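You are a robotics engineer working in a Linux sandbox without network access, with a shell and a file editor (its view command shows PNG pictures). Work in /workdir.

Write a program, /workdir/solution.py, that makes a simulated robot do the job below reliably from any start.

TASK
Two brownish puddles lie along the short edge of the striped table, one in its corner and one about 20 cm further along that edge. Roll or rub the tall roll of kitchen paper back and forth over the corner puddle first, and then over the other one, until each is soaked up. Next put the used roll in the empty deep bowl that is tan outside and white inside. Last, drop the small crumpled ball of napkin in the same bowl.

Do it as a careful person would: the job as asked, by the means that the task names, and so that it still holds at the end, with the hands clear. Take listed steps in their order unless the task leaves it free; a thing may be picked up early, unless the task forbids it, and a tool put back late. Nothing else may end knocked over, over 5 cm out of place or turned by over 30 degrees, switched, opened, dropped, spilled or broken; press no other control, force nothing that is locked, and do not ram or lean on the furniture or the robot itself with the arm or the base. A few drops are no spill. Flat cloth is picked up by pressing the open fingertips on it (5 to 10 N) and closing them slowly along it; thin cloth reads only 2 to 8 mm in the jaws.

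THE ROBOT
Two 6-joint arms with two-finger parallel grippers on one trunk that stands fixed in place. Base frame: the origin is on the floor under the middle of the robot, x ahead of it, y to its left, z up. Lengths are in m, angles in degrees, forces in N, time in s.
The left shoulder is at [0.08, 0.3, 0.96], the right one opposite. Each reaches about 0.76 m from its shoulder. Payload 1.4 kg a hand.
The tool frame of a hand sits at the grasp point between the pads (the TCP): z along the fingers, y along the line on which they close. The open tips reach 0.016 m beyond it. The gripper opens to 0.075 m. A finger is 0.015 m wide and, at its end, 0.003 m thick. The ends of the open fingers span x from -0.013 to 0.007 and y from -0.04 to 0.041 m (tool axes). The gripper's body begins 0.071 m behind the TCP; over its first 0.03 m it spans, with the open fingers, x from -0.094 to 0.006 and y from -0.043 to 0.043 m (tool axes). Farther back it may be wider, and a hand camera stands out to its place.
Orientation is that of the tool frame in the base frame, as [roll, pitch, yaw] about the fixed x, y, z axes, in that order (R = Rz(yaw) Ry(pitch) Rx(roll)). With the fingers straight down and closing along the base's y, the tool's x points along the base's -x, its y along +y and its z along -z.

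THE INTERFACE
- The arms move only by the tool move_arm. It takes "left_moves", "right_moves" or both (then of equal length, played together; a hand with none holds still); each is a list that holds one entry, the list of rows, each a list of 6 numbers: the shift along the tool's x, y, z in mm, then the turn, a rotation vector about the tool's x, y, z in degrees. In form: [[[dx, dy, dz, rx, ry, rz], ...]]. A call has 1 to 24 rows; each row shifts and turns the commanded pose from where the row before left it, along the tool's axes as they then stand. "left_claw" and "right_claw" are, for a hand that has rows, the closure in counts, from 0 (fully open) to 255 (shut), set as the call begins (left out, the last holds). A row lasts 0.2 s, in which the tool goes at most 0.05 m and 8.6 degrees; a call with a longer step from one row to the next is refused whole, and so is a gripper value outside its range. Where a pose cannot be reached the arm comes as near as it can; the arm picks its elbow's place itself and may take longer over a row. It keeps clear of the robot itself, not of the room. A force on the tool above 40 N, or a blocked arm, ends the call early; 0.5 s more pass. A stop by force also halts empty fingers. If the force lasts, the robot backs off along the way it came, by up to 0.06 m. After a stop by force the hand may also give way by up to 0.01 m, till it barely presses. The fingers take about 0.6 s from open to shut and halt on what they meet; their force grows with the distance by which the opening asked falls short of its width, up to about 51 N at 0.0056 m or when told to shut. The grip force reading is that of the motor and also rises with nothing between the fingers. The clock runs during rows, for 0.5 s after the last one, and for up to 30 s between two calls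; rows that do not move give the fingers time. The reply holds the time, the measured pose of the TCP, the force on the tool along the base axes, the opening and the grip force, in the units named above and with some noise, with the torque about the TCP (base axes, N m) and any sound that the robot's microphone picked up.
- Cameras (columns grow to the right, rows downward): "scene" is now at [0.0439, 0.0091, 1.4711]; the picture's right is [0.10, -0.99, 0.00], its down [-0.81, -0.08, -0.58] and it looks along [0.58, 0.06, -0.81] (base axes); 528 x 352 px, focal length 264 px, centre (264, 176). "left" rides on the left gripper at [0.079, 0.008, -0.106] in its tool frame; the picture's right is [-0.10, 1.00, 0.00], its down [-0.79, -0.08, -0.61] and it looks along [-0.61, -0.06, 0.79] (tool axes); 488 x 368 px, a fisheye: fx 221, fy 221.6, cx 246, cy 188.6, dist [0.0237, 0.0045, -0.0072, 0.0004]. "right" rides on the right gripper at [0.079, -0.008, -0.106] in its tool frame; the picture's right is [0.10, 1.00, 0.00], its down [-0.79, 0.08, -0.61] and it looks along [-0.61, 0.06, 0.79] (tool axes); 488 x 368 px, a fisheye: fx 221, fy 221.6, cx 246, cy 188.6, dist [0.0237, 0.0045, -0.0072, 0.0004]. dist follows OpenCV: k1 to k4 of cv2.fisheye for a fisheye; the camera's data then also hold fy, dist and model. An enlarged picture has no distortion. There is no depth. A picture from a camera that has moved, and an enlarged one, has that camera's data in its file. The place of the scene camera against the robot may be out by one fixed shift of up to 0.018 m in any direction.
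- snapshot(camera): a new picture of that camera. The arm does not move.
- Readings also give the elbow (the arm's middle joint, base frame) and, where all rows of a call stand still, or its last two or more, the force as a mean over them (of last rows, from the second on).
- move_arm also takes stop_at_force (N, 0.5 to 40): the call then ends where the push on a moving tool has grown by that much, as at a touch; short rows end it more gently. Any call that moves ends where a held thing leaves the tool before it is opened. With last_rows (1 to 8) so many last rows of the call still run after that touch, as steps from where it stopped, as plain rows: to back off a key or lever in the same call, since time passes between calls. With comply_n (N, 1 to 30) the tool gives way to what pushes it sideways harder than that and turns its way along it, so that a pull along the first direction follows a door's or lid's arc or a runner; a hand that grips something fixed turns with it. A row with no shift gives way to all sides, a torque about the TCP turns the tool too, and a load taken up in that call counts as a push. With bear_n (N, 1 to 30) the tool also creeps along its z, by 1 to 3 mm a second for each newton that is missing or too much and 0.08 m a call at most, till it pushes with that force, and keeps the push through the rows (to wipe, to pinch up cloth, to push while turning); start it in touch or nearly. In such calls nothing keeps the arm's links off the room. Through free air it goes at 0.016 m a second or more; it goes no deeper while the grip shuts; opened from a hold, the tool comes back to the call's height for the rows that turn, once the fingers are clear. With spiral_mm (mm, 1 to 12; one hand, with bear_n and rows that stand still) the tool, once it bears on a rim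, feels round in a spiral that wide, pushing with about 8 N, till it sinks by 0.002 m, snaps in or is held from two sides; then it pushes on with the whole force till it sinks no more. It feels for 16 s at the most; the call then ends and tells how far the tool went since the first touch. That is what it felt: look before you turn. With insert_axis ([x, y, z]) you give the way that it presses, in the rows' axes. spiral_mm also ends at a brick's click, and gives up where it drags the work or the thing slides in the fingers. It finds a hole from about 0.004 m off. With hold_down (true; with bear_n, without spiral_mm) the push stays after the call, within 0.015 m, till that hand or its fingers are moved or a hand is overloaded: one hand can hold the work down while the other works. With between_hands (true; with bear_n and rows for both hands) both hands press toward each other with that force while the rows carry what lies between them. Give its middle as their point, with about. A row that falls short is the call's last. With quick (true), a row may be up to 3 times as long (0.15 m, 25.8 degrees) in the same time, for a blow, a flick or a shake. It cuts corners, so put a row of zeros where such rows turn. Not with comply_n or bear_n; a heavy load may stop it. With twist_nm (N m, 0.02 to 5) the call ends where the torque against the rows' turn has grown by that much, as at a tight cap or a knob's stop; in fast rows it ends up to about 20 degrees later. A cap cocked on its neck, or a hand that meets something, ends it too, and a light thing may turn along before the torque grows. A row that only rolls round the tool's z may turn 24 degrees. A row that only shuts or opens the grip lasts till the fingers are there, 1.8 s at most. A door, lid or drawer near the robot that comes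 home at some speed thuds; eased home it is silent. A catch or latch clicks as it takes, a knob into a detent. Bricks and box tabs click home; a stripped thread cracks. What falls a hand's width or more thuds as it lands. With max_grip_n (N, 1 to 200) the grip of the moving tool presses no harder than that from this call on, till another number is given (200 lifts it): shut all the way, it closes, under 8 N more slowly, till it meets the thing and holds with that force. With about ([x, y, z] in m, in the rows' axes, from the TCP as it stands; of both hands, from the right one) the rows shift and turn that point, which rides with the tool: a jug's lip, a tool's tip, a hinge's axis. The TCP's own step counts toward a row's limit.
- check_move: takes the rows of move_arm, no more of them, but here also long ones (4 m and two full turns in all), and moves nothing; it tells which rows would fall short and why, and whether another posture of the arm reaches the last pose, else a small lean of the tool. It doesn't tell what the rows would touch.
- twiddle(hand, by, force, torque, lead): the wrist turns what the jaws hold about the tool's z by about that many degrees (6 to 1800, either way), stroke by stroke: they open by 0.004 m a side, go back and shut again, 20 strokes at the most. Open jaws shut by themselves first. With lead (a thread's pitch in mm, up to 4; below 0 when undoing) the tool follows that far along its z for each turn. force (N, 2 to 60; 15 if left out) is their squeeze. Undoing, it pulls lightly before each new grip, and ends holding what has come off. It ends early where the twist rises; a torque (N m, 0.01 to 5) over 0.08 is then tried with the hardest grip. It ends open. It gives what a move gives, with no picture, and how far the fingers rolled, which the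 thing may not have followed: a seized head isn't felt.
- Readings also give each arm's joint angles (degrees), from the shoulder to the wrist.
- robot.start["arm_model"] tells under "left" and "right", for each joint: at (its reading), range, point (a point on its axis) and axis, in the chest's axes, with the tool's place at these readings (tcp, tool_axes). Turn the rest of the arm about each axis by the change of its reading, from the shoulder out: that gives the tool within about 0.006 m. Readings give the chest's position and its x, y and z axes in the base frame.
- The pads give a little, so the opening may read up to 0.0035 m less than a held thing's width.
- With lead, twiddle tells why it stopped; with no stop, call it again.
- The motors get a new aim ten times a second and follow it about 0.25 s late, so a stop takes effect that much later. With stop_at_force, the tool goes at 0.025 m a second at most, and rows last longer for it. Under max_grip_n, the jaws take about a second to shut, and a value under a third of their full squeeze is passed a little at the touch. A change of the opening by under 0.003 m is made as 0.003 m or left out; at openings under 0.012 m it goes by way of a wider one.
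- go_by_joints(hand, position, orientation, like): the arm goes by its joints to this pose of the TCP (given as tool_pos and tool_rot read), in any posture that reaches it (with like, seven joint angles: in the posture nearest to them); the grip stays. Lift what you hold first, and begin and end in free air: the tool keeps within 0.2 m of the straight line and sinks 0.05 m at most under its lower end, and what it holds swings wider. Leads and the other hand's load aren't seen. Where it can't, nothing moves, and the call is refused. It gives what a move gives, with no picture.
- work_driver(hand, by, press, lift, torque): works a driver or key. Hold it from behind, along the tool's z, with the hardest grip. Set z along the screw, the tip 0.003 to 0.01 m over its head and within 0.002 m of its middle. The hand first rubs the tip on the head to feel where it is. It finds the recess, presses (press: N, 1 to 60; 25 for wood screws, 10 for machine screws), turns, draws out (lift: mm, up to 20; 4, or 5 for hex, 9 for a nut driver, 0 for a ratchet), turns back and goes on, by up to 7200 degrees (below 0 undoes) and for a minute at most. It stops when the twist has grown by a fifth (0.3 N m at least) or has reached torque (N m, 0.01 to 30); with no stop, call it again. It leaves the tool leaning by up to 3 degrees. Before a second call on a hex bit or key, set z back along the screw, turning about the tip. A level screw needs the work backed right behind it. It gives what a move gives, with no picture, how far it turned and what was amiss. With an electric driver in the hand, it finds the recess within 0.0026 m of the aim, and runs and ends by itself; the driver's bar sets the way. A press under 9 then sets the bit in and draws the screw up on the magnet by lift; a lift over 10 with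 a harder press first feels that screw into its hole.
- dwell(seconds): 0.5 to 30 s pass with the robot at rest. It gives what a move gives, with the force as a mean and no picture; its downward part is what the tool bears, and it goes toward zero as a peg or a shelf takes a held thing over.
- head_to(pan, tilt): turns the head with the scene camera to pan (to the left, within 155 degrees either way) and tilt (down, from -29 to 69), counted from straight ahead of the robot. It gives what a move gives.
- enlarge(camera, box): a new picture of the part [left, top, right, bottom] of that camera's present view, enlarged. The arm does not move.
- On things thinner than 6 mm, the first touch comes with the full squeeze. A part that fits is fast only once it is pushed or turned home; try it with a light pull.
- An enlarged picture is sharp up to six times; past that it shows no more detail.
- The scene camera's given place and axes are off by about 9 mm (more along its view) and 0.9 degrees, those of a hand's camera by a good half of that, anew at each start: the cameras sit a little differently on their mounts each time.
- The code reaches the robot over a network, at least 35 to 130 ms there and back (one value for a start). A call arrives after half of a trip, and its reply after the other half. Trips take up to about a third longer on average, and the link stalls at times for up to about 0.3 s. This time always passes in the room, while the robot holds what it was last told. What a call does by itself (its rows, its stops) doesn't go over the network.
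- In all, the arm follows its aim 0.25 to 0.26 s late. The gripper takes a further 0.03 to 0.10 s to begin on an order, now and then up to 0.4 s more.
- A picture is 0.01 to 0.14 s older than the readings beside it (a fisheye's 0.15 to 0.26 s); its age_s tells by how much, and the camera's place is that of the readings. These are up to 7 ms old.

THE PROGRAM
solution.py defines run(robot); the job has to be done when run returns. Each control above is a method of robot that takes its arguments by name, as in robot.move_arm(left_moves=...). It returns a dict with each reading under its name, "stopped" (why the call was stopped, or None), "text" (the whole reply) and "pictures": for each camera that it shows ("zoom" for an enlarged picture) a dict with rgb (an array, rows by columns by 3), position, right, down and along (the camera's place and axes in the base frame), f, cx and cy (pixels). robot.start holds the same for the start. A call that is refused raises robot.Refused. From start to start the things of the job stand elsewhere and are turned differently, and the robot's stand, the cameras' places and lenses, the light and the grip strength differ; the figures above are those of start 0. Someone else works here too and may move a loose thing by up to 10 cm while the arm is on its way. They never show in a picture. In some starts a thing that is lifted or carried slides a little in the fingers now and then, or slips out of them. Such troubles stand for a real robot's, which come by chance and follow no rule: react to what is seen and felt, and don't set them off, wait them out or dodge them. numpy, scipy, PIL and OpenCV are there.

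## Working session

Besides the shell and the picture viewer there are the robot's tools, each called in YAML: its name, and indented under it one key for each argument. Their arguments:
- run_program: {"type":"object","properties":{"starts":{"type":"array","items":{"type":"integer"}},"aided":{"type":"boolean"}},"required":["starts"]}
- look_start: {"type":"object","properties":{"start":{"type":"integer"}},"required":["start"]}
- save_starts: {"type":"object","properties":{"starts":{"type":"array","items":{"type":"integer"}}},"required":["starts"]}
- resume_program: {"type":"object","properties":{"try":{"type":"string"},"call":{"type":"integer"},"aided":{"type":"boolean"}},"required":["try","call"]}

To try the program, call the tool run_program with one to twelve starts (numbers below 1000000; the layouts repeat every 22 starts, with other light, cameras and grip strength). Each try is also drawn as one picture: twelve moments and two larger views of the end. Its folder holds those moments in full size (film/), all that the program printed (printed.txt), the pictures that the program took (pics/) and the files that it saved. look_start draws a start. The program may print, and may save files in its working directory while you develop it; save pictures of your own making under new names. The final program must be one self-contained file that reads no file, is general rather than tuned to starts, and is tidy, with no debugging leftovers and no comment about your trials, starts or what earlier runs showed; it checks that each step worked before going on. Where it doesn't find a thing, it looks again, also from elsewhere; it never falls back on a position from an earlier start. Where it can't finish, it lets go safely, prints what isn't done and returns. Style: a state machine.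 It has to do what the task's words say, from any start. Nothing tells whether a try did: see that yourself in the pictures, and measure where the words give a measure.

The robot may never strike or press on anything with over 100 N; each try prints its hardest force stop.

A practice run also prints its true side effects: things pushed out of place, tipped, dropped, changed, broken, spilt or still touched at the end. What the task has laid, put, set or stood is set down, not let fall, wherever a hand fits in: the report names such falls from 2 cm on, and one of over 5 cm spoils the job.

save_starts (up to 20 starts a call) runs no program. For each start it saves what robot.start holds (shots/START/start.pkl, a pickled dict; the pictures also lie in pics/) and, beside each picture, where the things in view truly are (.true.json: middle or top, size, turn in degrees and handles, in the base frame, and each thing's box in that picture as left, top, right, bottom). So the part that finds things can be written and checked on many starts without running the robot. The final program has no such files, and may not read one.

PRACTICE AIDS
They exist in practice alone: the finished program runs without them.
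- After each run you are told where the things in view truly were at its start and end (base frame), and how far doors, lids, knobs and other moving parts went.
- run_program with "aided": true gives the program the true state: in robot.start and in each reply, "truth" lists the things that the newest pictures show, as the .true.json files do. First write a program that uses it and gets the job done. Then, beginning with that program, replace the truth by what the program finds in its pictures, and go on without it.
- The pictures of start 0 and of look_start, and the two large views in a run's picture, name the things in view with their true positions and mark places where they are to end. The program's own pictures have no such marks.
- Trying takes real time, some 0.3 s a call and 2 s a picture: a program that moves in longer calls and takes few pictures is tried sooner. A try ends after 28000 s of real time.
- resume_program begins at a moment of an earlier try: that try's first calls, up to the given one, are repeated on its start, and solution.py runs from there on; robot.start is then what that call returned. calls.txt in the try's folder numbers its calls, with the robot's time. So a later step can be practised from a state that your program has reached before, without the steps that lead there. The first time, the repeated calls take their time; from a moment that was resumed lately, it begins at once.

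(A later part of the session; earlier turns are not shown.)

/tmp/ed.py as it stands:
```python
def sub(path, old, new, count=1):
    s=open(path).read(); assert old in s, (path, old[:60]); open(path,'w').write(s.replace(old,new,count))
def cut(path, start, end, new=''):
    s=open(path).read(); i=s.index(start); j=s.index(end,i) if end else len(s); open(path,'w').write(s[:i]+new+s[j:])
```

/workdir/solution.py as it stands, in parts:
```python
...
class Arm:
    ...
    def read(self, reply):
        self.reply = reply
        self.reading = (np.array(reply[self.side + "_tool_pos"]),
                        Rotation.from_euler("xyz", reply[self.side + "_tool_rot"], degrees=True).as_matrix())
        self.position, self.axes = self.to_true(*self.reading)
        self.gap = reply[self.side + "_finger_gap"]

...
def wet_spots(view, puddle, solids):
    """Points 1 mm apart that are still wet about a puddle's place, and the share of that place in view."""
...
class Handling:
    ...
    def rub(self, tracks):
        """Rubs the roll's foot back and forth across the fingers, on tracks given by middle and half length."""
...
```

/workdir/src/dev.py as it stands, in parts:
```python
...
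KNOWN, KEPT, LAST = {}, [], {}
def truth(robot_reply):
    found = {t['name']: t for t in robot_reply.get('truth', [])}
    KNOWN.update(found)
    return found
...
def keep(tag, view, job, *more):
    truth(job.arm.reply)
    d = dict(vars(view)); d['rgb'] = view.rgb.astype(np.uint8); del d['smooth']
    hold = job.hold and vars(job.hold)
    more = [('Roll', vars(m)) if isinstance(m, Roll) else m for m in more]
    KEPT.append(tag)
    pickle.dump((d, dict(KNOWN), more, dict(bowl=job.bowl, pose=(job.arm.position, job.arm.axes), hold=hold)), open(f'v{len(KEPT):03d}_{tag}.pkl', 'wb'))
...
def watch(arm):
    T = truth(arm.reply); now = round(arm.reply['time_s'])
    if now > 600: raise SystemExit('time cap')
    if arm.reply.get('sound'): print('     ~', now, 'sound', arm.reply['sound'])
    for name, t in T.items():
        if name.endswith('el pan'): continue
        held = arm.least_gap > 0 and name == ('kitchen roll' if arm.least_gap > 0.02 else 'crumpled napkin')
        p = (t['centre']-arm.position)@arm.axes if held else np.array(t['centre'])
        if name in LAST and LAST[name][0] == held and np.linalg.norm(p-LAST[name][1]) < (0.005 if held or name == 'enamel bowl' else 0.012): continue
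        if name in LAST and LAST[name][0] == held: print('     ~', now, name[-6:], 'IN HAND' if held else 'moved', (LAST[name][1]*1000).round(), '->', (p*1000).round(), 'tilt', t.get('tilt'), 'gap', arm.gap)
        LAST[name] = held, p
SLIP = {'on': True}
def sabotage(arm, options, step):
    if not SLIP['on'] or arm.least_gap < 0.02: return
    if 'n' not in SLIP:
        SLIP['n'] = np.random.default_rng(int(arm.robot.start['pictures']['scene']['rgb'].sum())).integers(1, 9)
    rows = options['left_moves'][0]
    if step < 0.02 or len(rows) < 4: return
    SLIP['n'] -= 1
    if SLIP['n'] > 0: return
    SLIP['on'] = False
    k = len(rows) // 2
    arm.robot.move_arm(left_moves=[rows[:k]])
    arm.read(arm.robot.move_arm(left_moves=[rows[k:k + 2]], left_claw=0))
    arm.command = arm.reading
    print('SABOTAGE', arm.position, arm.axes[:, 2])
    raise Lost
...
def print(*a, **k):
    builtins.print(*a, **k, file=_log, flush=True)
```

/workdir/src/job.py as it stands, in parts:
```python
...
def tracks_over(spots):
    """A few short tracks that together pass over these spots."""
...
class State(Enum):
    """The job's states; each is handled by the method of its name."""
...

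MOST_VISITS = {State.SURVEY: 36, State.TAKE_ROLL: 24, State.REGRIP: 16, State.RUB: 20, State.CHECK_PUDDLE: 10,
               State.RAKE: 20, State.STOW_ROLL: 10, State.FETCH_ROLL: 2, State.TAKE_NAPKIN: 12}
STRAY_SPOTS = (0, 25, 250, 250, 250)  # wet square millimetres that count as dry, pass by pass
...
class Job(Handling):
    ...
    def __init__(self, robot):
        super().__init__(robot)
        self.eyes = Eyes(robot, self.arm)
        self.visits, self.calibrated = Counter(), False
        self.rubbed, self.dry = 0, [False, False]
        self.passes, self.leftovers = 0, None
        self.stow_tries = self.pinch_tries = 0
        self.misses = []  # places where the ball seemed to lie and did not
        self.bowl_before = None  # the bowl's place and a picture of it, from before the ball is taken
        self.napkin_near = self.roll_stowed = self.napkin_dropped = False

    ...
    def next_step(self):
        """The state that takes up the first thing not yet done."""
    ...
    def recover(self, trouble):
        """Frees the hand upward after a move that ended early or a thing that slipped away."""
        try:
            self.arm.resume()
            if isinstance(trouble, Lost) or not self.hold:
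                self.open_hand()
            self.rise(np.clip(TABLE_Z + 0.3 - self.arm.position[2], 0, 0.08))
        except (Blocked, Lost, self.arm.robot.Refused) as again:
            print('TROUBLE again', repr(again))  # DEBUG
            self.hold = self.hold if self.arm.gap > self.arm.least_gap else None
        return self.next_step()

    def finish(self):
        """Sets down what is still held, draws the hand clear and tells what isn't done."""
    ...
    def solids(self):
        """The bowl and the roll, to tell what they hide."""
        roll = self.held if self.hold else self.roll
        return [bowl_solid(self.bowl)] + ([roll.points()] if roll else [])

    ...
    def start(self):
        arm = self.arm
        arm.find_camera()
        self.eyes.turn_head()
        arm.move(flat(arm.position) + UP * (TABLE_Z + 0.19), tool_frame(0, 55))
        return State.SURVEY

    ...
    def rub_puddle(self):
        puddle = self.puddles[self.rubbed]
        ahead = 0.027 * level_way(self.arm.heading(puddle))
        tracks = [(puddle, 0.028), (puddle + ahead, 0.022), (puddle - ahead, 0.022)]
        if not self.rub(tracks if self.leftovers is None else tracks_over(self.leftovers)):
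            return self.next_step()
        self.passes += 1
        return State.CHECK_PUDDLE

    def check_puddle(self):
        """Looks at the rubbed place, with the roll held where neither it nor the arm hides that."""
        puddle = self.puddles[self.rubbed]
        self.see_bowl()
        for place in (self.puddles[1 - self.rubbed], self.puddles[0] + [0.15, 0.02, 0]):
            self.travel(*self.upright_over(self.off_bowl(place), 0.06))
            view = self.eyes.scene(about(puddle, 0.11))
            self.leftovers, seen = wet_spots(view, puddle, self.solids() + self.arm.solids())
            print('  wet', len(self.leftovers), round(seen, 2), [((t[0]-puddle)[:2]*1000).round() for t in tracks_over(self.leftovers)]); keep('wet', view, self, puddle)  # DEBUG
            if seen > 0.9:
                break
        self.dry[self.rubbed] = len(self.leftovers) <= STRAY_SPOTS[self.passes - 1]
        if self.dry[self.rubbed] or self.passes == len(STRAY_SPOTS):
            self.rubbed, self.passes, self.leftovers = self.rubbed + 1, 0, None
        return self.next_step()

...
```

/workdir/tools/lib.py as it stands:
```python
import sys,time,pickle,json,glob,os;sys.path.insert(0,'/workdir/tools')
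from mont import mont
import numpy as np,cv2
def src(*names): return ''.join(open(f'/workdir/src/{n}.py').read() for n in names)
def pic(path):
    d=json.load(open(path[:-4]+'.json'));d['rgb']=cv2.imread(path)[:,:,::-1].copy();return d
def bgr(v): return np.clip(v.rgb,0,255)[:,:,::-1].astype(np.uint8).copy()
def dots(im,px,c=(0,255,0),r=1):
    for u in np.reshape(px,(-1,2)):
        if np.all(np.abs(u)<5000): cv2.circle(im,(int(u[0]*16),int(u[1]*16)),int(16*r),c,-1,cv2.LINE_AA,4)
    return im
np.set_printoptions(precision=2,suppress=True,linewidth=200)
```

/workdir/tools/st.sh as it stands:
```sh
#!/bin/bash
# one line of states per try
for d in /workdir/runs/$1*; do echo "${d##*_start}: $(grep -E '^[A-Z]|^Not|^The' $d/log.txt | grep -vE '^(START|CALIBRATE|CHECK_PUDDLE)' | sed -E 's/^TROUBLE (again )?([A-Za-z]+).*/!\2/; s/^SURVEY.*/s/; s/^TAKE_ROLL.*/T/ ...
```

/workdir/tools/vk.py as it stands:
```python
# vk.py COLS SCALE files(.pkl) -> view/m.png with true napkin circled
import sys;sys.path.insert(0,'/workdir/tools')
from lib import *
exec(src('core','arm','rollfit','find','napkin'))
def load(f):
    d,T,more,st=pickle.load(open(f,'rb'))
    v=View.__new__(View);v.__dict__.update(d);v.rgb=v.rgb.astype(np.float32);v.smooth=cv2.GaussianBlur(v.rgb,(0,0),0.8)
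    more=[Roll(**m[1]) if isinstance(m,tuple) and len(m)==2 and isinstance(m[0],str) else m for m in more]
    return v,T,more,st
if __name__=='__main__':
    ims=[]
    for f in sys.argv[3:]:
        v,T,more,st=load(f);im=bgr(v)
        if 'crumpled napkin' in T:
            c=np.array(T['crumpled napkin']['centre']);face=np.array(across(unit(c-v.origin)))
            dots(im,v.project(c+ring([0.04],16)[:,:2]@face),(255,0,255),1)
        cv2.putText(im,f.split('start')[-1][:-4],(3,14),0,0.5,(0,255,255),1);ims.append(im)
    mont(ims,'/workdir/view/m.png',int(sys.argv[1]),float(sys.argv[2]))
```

run_program:
  starts: [110,111,112,113,114,115,116,117,118,119,120,122]
  aided: true

```text
start 110: the program ran to its end; ended at 271 s after 229 calls; force stops 0; side effects: none; picture: runs/029_start110/film.png
truly, at the start (base frame, m): kitchen roll middle [0.679, 0.254, 0.949], turned 12.0 degrees; enamel bowl middle [0.54, -0.13, 0.915], turned -90.0 degrees; crumpled napkin middle [0.723, 0.008, 0.87], turned -10.0 degrees; dough crate middle [0.625, -0.395, 0.896], turned -86.0 degrees; dough crate lid middle [0.625, -0.395, 0.945], turned -86.0 degrees; striped cloth middle [0.628, -0.39, 0.946], its own corners [[0.397, -0.237, 0.933], [0.433, -0.57, 0.925], [0.843, -0.539, 0.928], [0.814, -0.223, 0.908]], 92% lying open
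truly, at the end (base frame, m): kitchen roll middle [0.505, -0.097, 0.957], turned -21.0 degrees; enamel bowl middle [0.54, -0.13, 0.915], turned -90.0 degrees; crumpled napkin middle [0.547, -0.174, 0.874], turned -64.0 degrees; dough crate middle [0.625, -0.395, 0.896], turned -86.0 degrees; dough crate lid middle [0.625, -0.395, 0.945], turned -86.0 degrees; striped cloth middle [0.628, -0.39, 0.946], its own corners [[0.397, -0.237, 0.933], [0.433, -0.57, 0.925], [0.843, -0.539, 0.928], [0.814, -0.223, 0.908]], 92% lying open
truly, parts that move: red storage box latch turns from 0 (shut) to 80 (open) degrees: -0 at the start, -0 to -0 on the way, -0 at the end; red storage box lid turns from 0 (shut) to 110 (open) degrees: -0 at the start, -0 to -0 on the way, -0 at the end

start 111: the program crashed; ended at 160 s after 143 calls; force stops 0; side effects: kitchen roll is still touched; picture: runs/029_start111/film.png
truly, at the start (base frame, m): kitchen roll middle [0.709, 0.099, 0.949], turned -30.0 degrees; enamel bowl middle [0.54, -0.13, 0.915], turned -90.0 degrees; crumpled napkin middle [0.691, -0.03, 0.87], turned -158.0 degrees; dough crate middle [0.625, -0.395, 0.896], turned -86.0 degrees; dough crate lid middle [0.625, -0.395, 0.945], turned -86.0 degrees; striped cloth middle [0.628, -0.39, 0.946], its own corners [[0.397, -0.237, 0.933], [0.433, -0.57, 0.925], [0.843, -0.539, 0.928], [0.814, -0.223, 0.908]], 92% lying open
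truly, at the end (base frame, m): kitchen roll middle [0.541, 0.171, 0.981], turned 42.0 degrees; enamel bowl middle [0.54, -0.13, 0.915], turned -90.0 degrees; crumpled napkin middle [0.691, -0.03, 0.87], turned -158.0 degrees; dough crate middle [0.625, -0.395, 0.896], turned -86.0 degrees; dough crate lid middle [0.625, -0.395, 0.945], turned -86.0 degrees; striped cloth middle [0.628, -0.39, 0.946], its own corners [[0.397, -0.237, 0.933], [0.433, -0.57, 0.925], [0.843, -0.539, 0.928], [0.814, -0.223, 0.908]], 92% lying open; red storage box latch middle [0.973, 0.187, 0.996], turned to -0.0 degrees (shut 0.0, open 80.0)
truly, parts that move: red storage box latch turns from 0 (shut) to 80 (open) degrees: -0 at the start, -0 to -0 on the way, -0 at the end; red storage box lid turns from 0 (shut) to 110 (open) degrees: -0 at the start, -0 to -0 on the way, -0 at the end
Traceback (most recent call last):
  File "solution.py", line 1900, in run
    Job(robot).run()
    ~~~~~~~~~~~~~~^^
  File "solution.py", line 1508, in run
    state = getattr(self, state.value)()
  File "solution.py", line 1803, in rub_puddle
    if not self.rub(tracks if self.leftovers is None else tracks_over(self.leftovers)):
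           ~~~~~~~~^^^^^^^^^^^^^^^^^^^^^^^^^^^^^^^^^^^^^^^^^^^^^^^^^^^^^^^^^^^^^^^^^^^
  File "solution.py", line 1227, in rub
    arm, first = self.arm, self.off_bowl(tracks[0][0])
                                         ~~~~~~^^^
IndexError: list index out of range

start 112: the program ran to its end; ended at 242 s after 193 calls; force stops 0; side effects: none; picture: runs/029_start112/film.png
truly, at the start (base frame, m): kitchen roll middle [0.733, 0.137, 0.949], turned 65.0 degrees; enamel bowl middle [0.54, -0.18, 0.915], turned -90.0 degrees; crumpled napkin middle [0.639, 0.122, 0.87], turned -43.0 degrees; dough crate middle [0.625, -0.445, 0.896], turned -86.0 degrees; dough crate lid middle [0.625, -0.445, 0.945], turned -86.0 degrees; striped cloth middle [0.628, -0.44, 0.946], its own corners [[0.397, -0.287, 0.933], [0.433, -0.62, 0.925], [0.843, -0.589, 0.928], [0.814, -0.273, 0.908]], 92% lying open
truly, at the end (base frame, m): kitchen roll middle [0.533, -0.178, 0.953], turned 23.0 degrees; enamel bowl middle [0.54, -0.18, 0.915], turned -90.0 degrees; crumpled napkin middle [0.588, -0.184, 0.875], turned -63.0 degrees; dough crate middle [0.625, -0.445, 0.896], turned -86.0 degrees; dough crate lid middle [0.625, -0.445, 0.945], turned -86.0 degrees; striped cloth middle [0.628, -0.44, 0.946], its own corners [[0.397, -0.287, 0.933], [0.433, -0.62, 0.925], [0.843, -0.589, 0.928], [0.814, -0.273, 0.908]], 92% lying open
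truly, parts that move: red storage box latch turns from 0 (shut) to 80 (open) degrees: -0 at the start, -0 to -0 on the way, -0 at the end; red storage box lid turns from 0 (shut) to 110 (open) degrees: -0 at the start, -0 to -0 on the way, -0 at the end

start 113: the program ran to its end; ended at 258 s after 223 calls; force stops 0; side effects: none; picture: runs/029_start113/film.png
truly, at the start (base frame, m): kitchen roll middle [0.604, 0.133, 0.949], turned 99.0 degrees; enamel bowl middle [0.54, -0.18, 0.915], turned -90.0 degrees; crumpled napkin middle [0.641, -0.016, 0.87], turned 104.0 degrees; dough crate middle [0.625, -0.445, 0.896], turned -86.0 degrees; striped cloth middle [0.627, -0.439, 0.946], its own corners [[0.396, -0.291, 0.926], [0.431, -0.621, 0.929], [0.844, -0.589, 0.931], [0.815, -0.273, 0.908]], 92% lying open
truly, at the end (base frame, m): kitchen roll middle [0.528, -0.182, 0.953], turned 20.0 degrees; enamel bowl middle [0.54, -0.18, 0.915], turned -90.0 degrees; crumpled napkin middle [0.579, -0.193, 0.871], turned -164.0 degrees; dough crate middle [0.625, -0.445, 0.896], turned -86.0 degrees; striped cloth middle [0.627, -0.439, 0.946], its own corners [[0.396, -0.291, 0.926], [0.431, -0.621, 0.929], [0.844, -0.589, 0.931], [0.815, -0.273, 0.908]], 92% lying open
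truly, parts that move: red storage box latch turns from 0 (shut) to 80 (open) degrees: -0 at the start, -0 to -0 on the way, -0 at the end

start 114: the program ran to its end; ended at 271 s after 219 calls; force stops 0; side effects: none; picture: runs/029_start114/film.png
truly, at the start (base frame, m): kitchen roll middle [0.581, 0.142, 0.949], turned 99.0 degrees; enamel bowl middle [0.54, -0.13, 0.915], turned -90.0 degrees; crumpled napkin middle [0.626, 0.034, 0.87], turned 95.0 degrees; dough crate middle [0.625, -0.395, 0.896], turned -86.0 degrees; dough crate lid middle [0.625, -0.395, 0.945], turned -86.0 degrees; striped cloth middle [0.628, -0.39, 0.946], its own corners [[0.397, -0.237, 0.933], [0.433, -0.57, 0.925], [0.843, -0.539, 0.928], [0.814, -0.223, 0.908]], 92% lying open
truly, at the end (base frame, m): kitchen roll middle [0.52, -0.134, 0.953], turned -21.0 degrees; enamel bowl middle [0.54, -0.13, 0.915], turned -90.0 degrees; crumpled napkin middle [0.556, -0.175, 0.87], turned -73.0 degrees; dough crate middle [0.625, -0.395, 0.896], turned -86.0 degrees; dough crate lid middle [0.625, -0.395, 0.945], turned -86.0 degrees; striped cloth middle [0.628, -0.39, 0.946], its own corners [[0.397, -0.237, 0.933], [0.433, -0.57, 0.925], [0.843, -0.539, 0.928], [0.814, -0.223, 0.908]], 92% lying open
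truly, parts that move: red storage box latch turns from 0 (shut) to 80 (open) degrees: -0 at the start, -0 to -0 on the way, -0 at the end

start 115: the program crashed; ended at 162 s after 142 calls; force stops 0; side effects: kitchen roll is still touched; picture: runs/029_start115/film.png
truly, at the start (base frame, m): kitchen roll middle [0.625, 0.139, 0.949], turned 132.0 degrees; enamel bowl middle [0.49, -0.18, 0.915], turned -90.0 degrees; crumpled napkin middle [0.563, 0.007, 0.87], turned 159.0 degrees; striped cloth middle [0.578, -0.44, 0.946], its own corners [[0.347, -0.287, 0.933], [0.383, -0.62, 0.925], [0.793, -0.589, 0.928], [0.764, -0.273, 0.908]], 92% lying open; dough crate middle [0.575, -0.445, 0.896], turned -86.0 degrees
truly, at the end (base frame, m): kitchen roll middle [0.502, 0.13, 0.991], turned 47.0 degrees; enamel bowl middle [0.49, -0.18, 0.915], turned -90.0 degrees; crumpled napkin middle [0.563, 0.007, 0.87], turned 159.0 degrees; striped cloth middle [0.578, -0.44, 0.946], its own corners [[0.347, -0.287, 0.933], [0.383, -0.62, 0.925], [0.793, -0.589, 0.928], [0.764, -0.273, 0.908]], 92% lying open; dough crate middle [0.575, -0.445, 0.896], turned -86.0 degrees; red storage box latch middle [0.923, 0.137, 0.996], turned to -0.0 degrees (shut 0.0, open 80.0)
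truly, parts that move: red storage box latch turns from 0 (shut) to 80 (open) degrees: -0 at the start, -0 to -0 on the way, -0 at the end
Traceback (most recent call last):
  File "solution.py", line 1900, in run
    Job(robot).run()
    ~~~~~~~~~~~~~~^^
  File "solution.py", line 1508, in run
    state = getattr(self, state.value)()
  File "solution.py", line 1803, in rub_puddle
    if not self.rub(tracks if self.leftovers is None else tracks_over(self.leftovers)):
           ~~~~~~~~^^^^^^^^^^^^^^^^^^^^^^^^^^^^^^^^^^^^^^^^^^^^^^^^^^^^^^^^^^^^^^^^^^^
  File "solution.py", line 1227, in rub
    arm, first = self.arm, self.off_bowl(tracks[0][0])
                                         ~~~~~~^^^
IndexError: list index out of range

start 116: the program ran to its end; ended at 277 s after 222 calls; force stops 0; side effects: none; picture: runs/029_start116/film.png
truly, at the start (base frame, m): kitchen roll middle [0.751, 0.14, 0.949], turned 3.0 degrees; enamel bowl middle [0.54, -0.18, 0.915], turned -90.0 degrees; crumpled napkin middle [0.629, 0.028, 0.87], turned -52.0 degrees; dough crate middle [0.625, -0.445, 0.896], turned -86.0 degrees; dough crate lid middle [0.625, -0.445, 0.945], turned -86.0 degrees; striped cloth middle [0.628, -0.44, 0.946], its own corners [[0.397, -0.287, 0.933], [0.433, -0.62, 0.925], [0.843, -0.589, 0.928], [0.814, -0.273, 0.907]], 92% lying open
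truly, at the end (base frame, m): kitchen roll middle [0.524, -0.18, 0.953], turned 23.0 degrees; enamel bowl middle [0.54, -0.18, 0.915], turned -90.0 degrees; crumpled napkin middle [0.592, -0.177, 0.874], turned -67.0 degrees; dough crate middle [0.625, -0.445, 0.896], turned -86.0 degrees; dough crate lid middle [0.625, -0.445, 0.945], turned -86.0 degrees; striped cloth middle [0.628, -0.44, 0.946], its own corners [[0.397, -0.287, 0.933], [0.433, -0.619, 0.925], [0.843, -0.589, 0.928], [0.814, -0.273, 0.908]], 92% lying open
truly, parts that move: red storage box latch turns from 0 (shut) to 80 (open) degrees: -0 at the start, -0 to -0 on the way, -0 at the end; red storage box lid turns from 0 (shut) to 110 (open) degrees: -0 at the start, -0 to -0 on the way, -0 at the end

start 117: the program crashed; ended at 168 s after 142 calls; force stops 0; side effects: kitchen roll is still touched; picture: runs/029_start117/film.png
truly, at the start (base frame, m): kitchen roll middle [0.635, 0.199, 0.949], turned -46.0 degrees; enamel bowl middle [0.49, -0.18, 0.915], turned -90.0 degrees; crumpled napkin middle [0.623, -0.13, 0.87], turned -84.0 degrees; striped cloth middle [0.578, -0.44, 0.946], its own corners [[0.347, -0.287, 0.933], [0.383, -0.62, 0.925], [0.793, -0.589, 0.928], [0.764, -0.273, 0.908]], 92% lying open; dough crate middle [0.575, -0.445, 0.896], turned -86.0 degrees
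truly, at the end (base frame, m): kitchen roll middle [0.492, 0.119, 0.985], turned 36.0 degrees; enamel bowl middle [0.49, -0.18, 0.915], turned -90.0 degrees; crumpled napkin middle [0.623, -0.13, 0.87], turned -84.0 degrees; striped cloth middle [0.578, -0.44, 0.946], its own corners [[0.347, -0.287, 0.933], [0.383, -0.62, 0.925], [0.793, -0.589, 0.928], [0.764, -0.273, 0.908]], 92% lying open; dough crate middle [0.575, -0.445, 0.896], turned -86.0 degrees; red storage box latch middle [0.923, 0.137, 0.996], turned to -0.0 degrees (shut 0.0, open 80.0)
truly, parts that move: red storage box latch turns from 0 (shut) to 80 (open) degrees: -0 at the start, -0 to -0 on the way, -0 at the end; red storage box lid turns from 0 (shut) to 110 (open) degrees: -0 at the start, -0 to -0 on the way, -0 at the end
Traceback (most recent call last):
  File "solution.py", line 1900, in run
    Job(robot).run()
    ~~~~~~~~~~~~~~^^
  File "solution.py", line 1508, in run
    state = getattr(self, state.value)()
  File "solution.py", line 1803, in rub_puddle
    if not self.rub(tracks if self.leftovers is None else tracks_over(self.leftovers)):
           ~~~~~~~~^^^^^^^^^^^^^^^^^^^^^^^^^^^^^^^^^^^^^^^^^^^^^^^^^^^^^^^^^^^^^^^^^^^
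  File "solution.py", line 1227, in rub
    arm, first = self.arm, self.off_bowl(tracks[0][0])
                                         ~~~~~~^^^
IndexError: list index out of range

start 118: the program ran to its end; ended at 183 s after 151 calls; force stops 0; side effects: none; picture: runs/029_start118/film.png
truly, at the start (base frame, m): kitchen roll middle [0.623, 0.163, 0.949], turned 138.0 degrees; enamel bowl middle [0.49, -0.13, 0.915], turned -90.0 degrees; crumpled napkin middle [0.592, 0.028, 0.87], turned 19.0 degrees; striped cloth middle [0.578, -0.39, 0.946], its own corners [[0.347, -0.237, 0.933], [0.383, -0.57, 0.925], [0.793, -0.539, 0.928], [0.764, -0.223, 0.908]], 92% lying open; dough crate middle [0.575, -0.395, 0.896], turned -86.0 degrees
truly, at the end (base frame, m): kitchen roll middle [0.479, -0.143, 0.953], turned 69.0 degrees; enamel bowl middle [0.49, -0.13, 0.915], turned -90.0 degrees; crumpled napkin middle [0.5, -0.078, 0.872], turned 13.0 degrees; striped cloth middle [0.578, -0.39, 0.946], its own corners [[0.347, -0.237, 0.933], [0.383, -0.57, 0.925], [0.793, -0.539, 0.928], [0.764, -0.223, 0.908]], 92% lying open; dough crate middle [0.575, -0.395, 0.896], turned -86.0 degrees
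truly, parts that move: red storage box latch turns from 0 (shut) to 80 (open) degrees: -0 at the start, -0 to -0 on the way, -0 at the end

start 119: the program ran to its end; ended at 360 s after 289 calls; force stops 0; side effects: none; picture: runs/029_start119/film.png
truly, at the start (base frame, m): kitchen roll middle [0.78, 0.105, 0.949], turned -36.0 degrees; enamel bowl middle [0.59, -0.18, 0.915], turned -90.0 degrees; crumpled napkin middle [0.698, -0.006, 0.87], turned -132.0 degrees; dough crate middle [0.675, -0.445, 0.896], turned -86.0 degrees; dough crate lid middle [0.675, -0.445, 0.945], turned -86.0 degrees; striped cloth middle [0.678, -0.44, 0.946], its own corners [[0.447, -0.287, 0.933], [0.483, -0.62, 0.925], [0.893, -0.589, 0.928], [0.864, -0.273, 0.908]], 92% lying open
truly, at the end (base frame, m): kitchen roll middle [0.595, -0.169, 0.953], turned -18.0 degrees; enamel bowl middle [0.59, -0.18, 0.915], turned -90.0 degrees; dough crate middle [0.675, -0.445, 0.896], turned -86.0 degrees; dough crate lid middle [0.675, -0.445, 0.945], turned -86.0 degrees; striped cloth middle [0.678, -0.44, 0.946], its own corners [[0.447, -0.287, 0.933], [0.483, -0.62, 0.925], [0.893, -0.589, 0.928], [0.864, -0.273, 0.908]], 92% lying open
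truly, parts that move: red storage box latch turns from 0 (shut) to 80 (open) degrees: -0 at the start, -0 to -0 on the way, -0 at the end; red storage box lid turns from 0 (shut) to 110 (open) degrees: -0 at the start, -0 to -0 on the way, -0 at the end

start 120: the program ran to its end; ended at 424 s after 364 calls; force stops 0; side effects: none; picture: runs/029_start120/film.png
truly, at the start (base frame, m): kitchen roll middle [0.793, 0.126, 0.949], turned -104.0 degrees; enamel bowl middle [0.59, -0.13, 0.915], turned -90.0 degrees; crumpled napkin middle [0.758, -0.059, 0.87], turned 177.0 degrees; dough crate middle [0.675, -0.395, 0.896], turned -86.0 degrees; dough crate lid middle [0.675, -0.395, 0.945], turned -86.0 degrees; striped cloth middle [0.678, -0.39, 0.946], its own corners [[0.447, -0.237, 0.933], [0.483, -0.57, 0.925], [0.893, -0.539, 0.928], [0.864, -0.223, 0.908]], 92% lying open
truly, at the end (base frame, m): kitchen roll middle [0.582, -0.118, 0.953], turned 10.0 degrees; enamel bowl middle [0.59, -0.13, 0.915], turned -90.0 degrees; crumpled napkin middle [0.643, -0.122, 0.872], turned 142.0 degrees; dough crate middle [0.675, -0.395, 0.896], turned -86.0 degrees; dough crate lid middle [0.675, -0.395, 0.945], turned -86.0 degrees; striped cloth middle [0.678, -0.39, 0.946], its own corners [[0.447, -0.237, 0.933], [0.483, -0.57, 0.925], [0.893, -0.539, 0.928], [0.864, -0.223, 0.908]], 92% lying open
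truly, parts that move: red storage box latch turns from 0 (shut) to 80 (open) degrees: -0 at the start, -0 to -0 on the way, -0 at the end; red storage box lid turns from 0 (shut) to 110 (open) degrees: -0 at the start, -0 to -0 on the way, -0 at the end

start 122: the program ran to its end; ended at 347 s after 294 calls; force stops 0; side effects: none; picture: runs/029_start122/film.png
truly, at the start (base frame, m): kitchen roll middle [0.727, 0.164, 0.949], turned -162.0 degrees; enamel bowl middle [0.59, -0.23, 0.915], turned -90.0 degrees; crumpled napkin middle [0.752, -0.033, 0.87], turned 48.0 degrees; dough crate middle [0.675, -0.495, 0.896], turned -86.0 degrees; dough crate lid middle [0.675, -0.495, 0.945], turned -86.0 degrees; striped cloth middle [0.678, -0.49, 0.946], its own corners [[0.447, -0.337, 0.933], [0.483, -0.67, 0.925], [0.893, -0.639, 0.928], [0.864, -0.323, 0.908]], 92% lying open
truly, at the end (base frame, m): kitchen roll middle [0.558, -0.197, 0.956], turned 21.0 degrees; enamel bowl middle [0.59, -0.23, 0.915], turned -90.0 degrees; dough crate middle [0.675, -0.495, 0.896], turned -86.0 degrees; dough crate lid middle [0.675, -0.495, 0.945], turned -86.0 degrees; striped cloth middle [0.678, -0.49, 0.946], its own corners [[0.447, -0.337, 0.933], [0.483, -0.67, 0.925], [0.893, -0.639, 0.928], [0.864, -0.323, 0.908]], 92% lying open
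truly, parts that move: red storage box latch turns from 0 (shut) to 80 (open) degrees: -0 at the start, -0 to -0 on the way, -0 at the end; red storage box lid turns from 0 (shut) to 110 (open) degrees: -0 at the start, -0 to -0 on the way, -0 at the end
```

```bash
cd /workdir; tools/st.sh 029; for s in 111 115 117; do grep -E "wet " runs/029_start$s/log.txt; done; grep -A5 SABOT runs/029*/log.txt | grep -E "SABOT|see roll|lying|moved" | cut -c15-150 | sed 's/  */ /g'; cd tools; python3 vk.py 3 1 $(for s in 111 115 117; do ls ../runs/029_start$s/*wet.pkl | tail -2; done)
```

```text
110: s s T G SABOTAGE [0.622 0.196 1.081] [ 0.734 -0.472 -0.489] !Lost s T rub rub K K K STOW s N D 
111: s s T G s T rub SABOTAGE [0.588 0.202 1.086] [ 0.87  -0.172 -0.462] !Lost s T rub 
112: s s T rub SABOTAGE [0.482 0.064 1.085] [ 0.812 -0.459 -0.362] !Lost s T rub rub K STOW s N D 
113: s s T rub rub rub SABOTAGE [0.516 0.102 1.073] [ 0.817 -0.346 -0.461] !Lost s T rub K K STOW s N D 
114: s s T rub SABOTAGE [0.484 0.113 1.085] [ 0.822 -0.353 -0.447] !Lost s T rub rub rub K STOW s N D 
115: s s T G s T rub SABOTAGE [0.536 0.152 1.083] [ 0.84  -0.28  -0.464] !Lost s T rub 
116: s s T G s T rub SABOTAGE [0.513 0.193 1.074] [ 0.866 -0.198 -0.458] !Lost s T rub rub K STOW s N D 
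117: s s T G s T rub SABOTAGE [0.54  0.153 1.085] [ 0.846 -0.286 -0.45 ] !Lost s T rub 
118: s s T rub rub K STOW s N D 
119: s s T G s T rub SABOTAGE [0.54  0.068 1.088] [ 0.793 -0.384 -0.472] !Lost s T rub rub K K K STOW s N D 
120: s s T G s T G s T rub rub K SABOTAGE [0.542 0.257 1.079] [ 0.691 -0.537 -0.483] !Lost s T G s T K K K K STOW s N D 
122: s s T G s T G s T rub rub K K SABOTAGE [0.605 0.08  1.1  ] [ 0.705 -0.63  -0.327] !Lost s T K K STOW s N D 
  wet 0 0.88 []
  wet 0 0.8 []
  wet 0 0.74 []
110/log.txt:SABOTAGE [0.622 0.196 1.081] [ 0.734 -0.472 -0.489]
110/log.txt- see roll [0.622 0.22 0.949] [0.004 0.001 1. ] 0.41 err [-1. 4.]
111/log.txt:SABOTAGE [0.588 0.202 1.086] [ 0.87 -0.172 -0.462]
111/log.txt- see roll [0.546 0.174 0.949] [ 0.003 -0. 1. ] 0.42 err [1. 6.]
112/log.txt:SABOTAGE [0.482 0.064 1.085] [ 0.812 -0.459 -0.362]
112/log.txt- see roll [0.468 0.112 0.949] [ 0.005 -0.001 1. ] 0.42 err [ 3. -2.]
113/log.txt:SABOTAGE [0.516 0.102 1.073] [ 0.817 -0.346 -0.461]
114/log.txt:SABOTAGE [0.484 0.113 1.085] [ 0.822 -0.353 -0.447]
114/log.txt- see roll [0.466 0.15 0.949] [-0.001 -0. 1. ] 0.42 err [-3. -5.]
115/log.txt:SABOTAGE [0.536 0.152 1.083] [ 0.84 -0.28 -0.464]
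115/log.txt- see roll [0.504 0.131 0.949] [0.003 0.002 1. ] 0.38 err [-1. 4.]
116/log.txt:SABOTAGE [0.513 0.193 1.074] [ 0.866 -0.198 -0.458]
116/log.txt- see roll [0.535 0.165 0.949] [0. 0.006 1. ] 0.44 err [-2. 2.]
117/log.txt:SABOTAGE [0.54 0.153 1.085] [ 0.846 -0.286 -0.45 ]
117/log.txt- see roll [0.497 0.118 0.949] [ 0.001 -0.001 1. ] 0.39 err [1. 1.]
119/log.txt:SABOTAGE [0.54 0.068 1.088] [ 0.793 -0.384 -0.472]
119/log.txt- see roll [0.527 0.124 0.949] [ 0.007 -0.004 1. ] 0.45 err [3. 5.]
120/log.txt:SABOTAGE [0.542 0.257 1.079] [ 0.691 -0.537 -0.483]
122/log.txt:SABOTAGE [0.605 0.08 1.1 ] [ 0.705 -0.63 -0.327]
```

View /workdir/view/m.png

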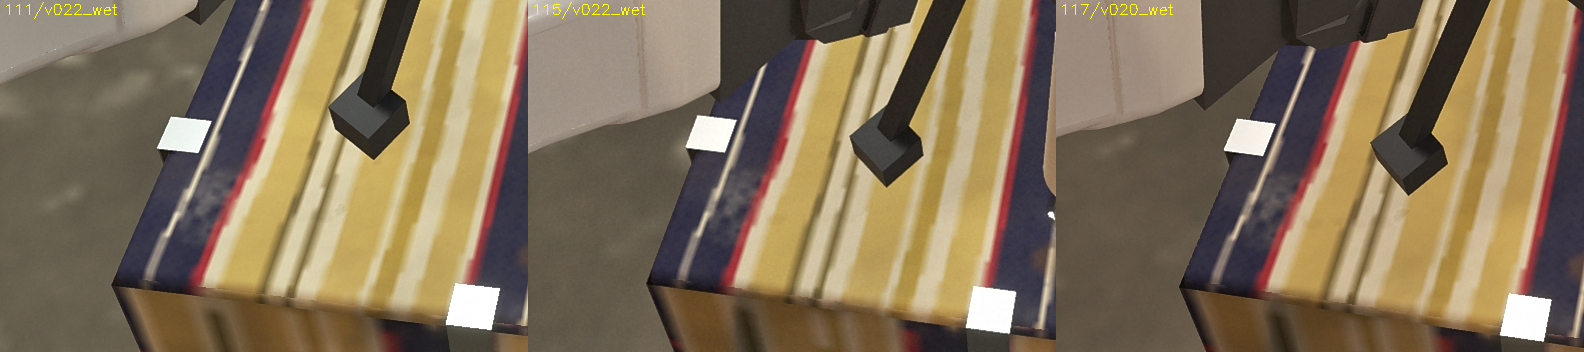

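```bash
cd /workdir; python3 - <<'E'
import sys; sys.path.insert(0,'/tmp')
from ed import *
J='/workdir/src/job.py'
cut(J,'''            self.leftovers, seen = wet_spots''','''        return self.next_step()

    def rake_napkin''','''            spots, seen = wet_spots(view, puddle, self.solids() + self.arm.solids())
            print('  wet', len(spots), round(seen, 2), [((t[0]-puddle)[:2]*1000).round() for t in tracks_over(spots)]); keep('wet', view, self, puddle)  # DEBUG
            if seen > 0.9:
                break
        self.passes, self.tracks = self.passes + 1, tracks_over(spots)
        self.dry[self.rubbed] = len(spots) <= STRAY_SPOTS[self.passes - 1]
        if self.dry[self.rubbed] or self.passes == len(STRAY_SPOTS):
            self.rubbed, self.passes, self.tracks = self.rubbed + 1, 0, []
''')
cut(J,'''        tracks = [(puddle, 0.028)''','''    def check_puddle''','''        whole = [(puddle, 0.028), (puddle + ahead, 0.022), (puddle - ahead, 0.022)]
        return State.CHECK_PUDDLE if self.rub(self.tracks or whole) else self.next_step()

''')
sub(J,"self.passes, self.leftovers = 0, None","self.passes, self.tracks = 0, []  # of the puddle in hand: checked passes, and where it is still wet")
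sub(J,"State.CHECK_PUDDLE: 10","State.CHECK_PUDDLE: 14")
D='/workdir/src/dev.py'
cut(D,"    if 'n' not in SLIP","    print('SABOTAGE'",'''    if 'n' not in SLIP:
        SLIP['n'] = np.random.default_rng(int(arm.robot.start['pictures']['scene']['rgb'].sum())).integers(1, 10)
    truth(arm.reply); t = KNOWN.get('kitchen roll')
    if not t or t['tilt'] < 14 or t['centre'][2] > 1.04: return
    SLIP['n'] -= 1
    if SLIP['n'] > 0: return
    SLIP['on'] = False
    arm.read(arm.robot.move_arm(left_moves=[options['left_moves'][0][:2]], left_claw=0))
    arm.command = arm.reading
''')
sub(D,'now > 600','now > 560')
E
tools/b.sh; grep -n "def rub_puddle" -A24 solution.py
```

```text
1797:    def rub_puddle(self):
1798-        puddle = self.puddles[self.rubbed]
1799-        ahead = 0.027 * level_way(self.arm.heading(puddle))
1800-        whole = [(puddle, 0.028), (puddle + ahead, 0.022), (puddle - ahead, 0.022)]
1801-        return State.CHECK_PUDDLE if self.rub(self.tracks or whole) else self.next_step()
1802-
1803-    def check_puddle(self):
1804-        """Looks at the rubbed place, with the roll held where neither it nor the arm hides that."""
1805-        puddle = self.puddles[self.rubbed]
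1806-        self.see_bowl()
1807-        for place in (self.puddles[1 - self.rubbed], self.puddles[0] + [0.15, 0.02, 0]):
1808-            self.travel(*self.upright_over(self.off_bowl(place), 0.06))
1809-            view = self.eyes.scene(about(puddle, 0.11))
1810-            spots, seen = wet_spots(view, puddle, self.solids() + self.arm.solids())
1811-            print('  wet', len(spots), round(seen, 2), [((t[0]-puddle)[:2]*1000).round() for t in tracks_over(spots)]); keep('wet', view, self, puddle)  # DEBUG
1812-            if seen > 0.9:
1813-                break
1814-        self.passes, self.tracks = self.passes + 1, tracks_over(spots)
1815-        self.dry[self.rubbed] = len(spots) <= STRAY_SPOTS[self.passes - 1]
1816-        if self.dry[self.rubbed] or self.passes == len(STRAY_SPOTS):
1817-            self.rubbed, self.passes, self.tracks = self.rubbed + 1, 0, []
1818-        return self.next_step()
1819-
1820-    def rake_napkin(self):
1821-        """While the roll is at hand, draws the ball to where the fingers can take it."""
```

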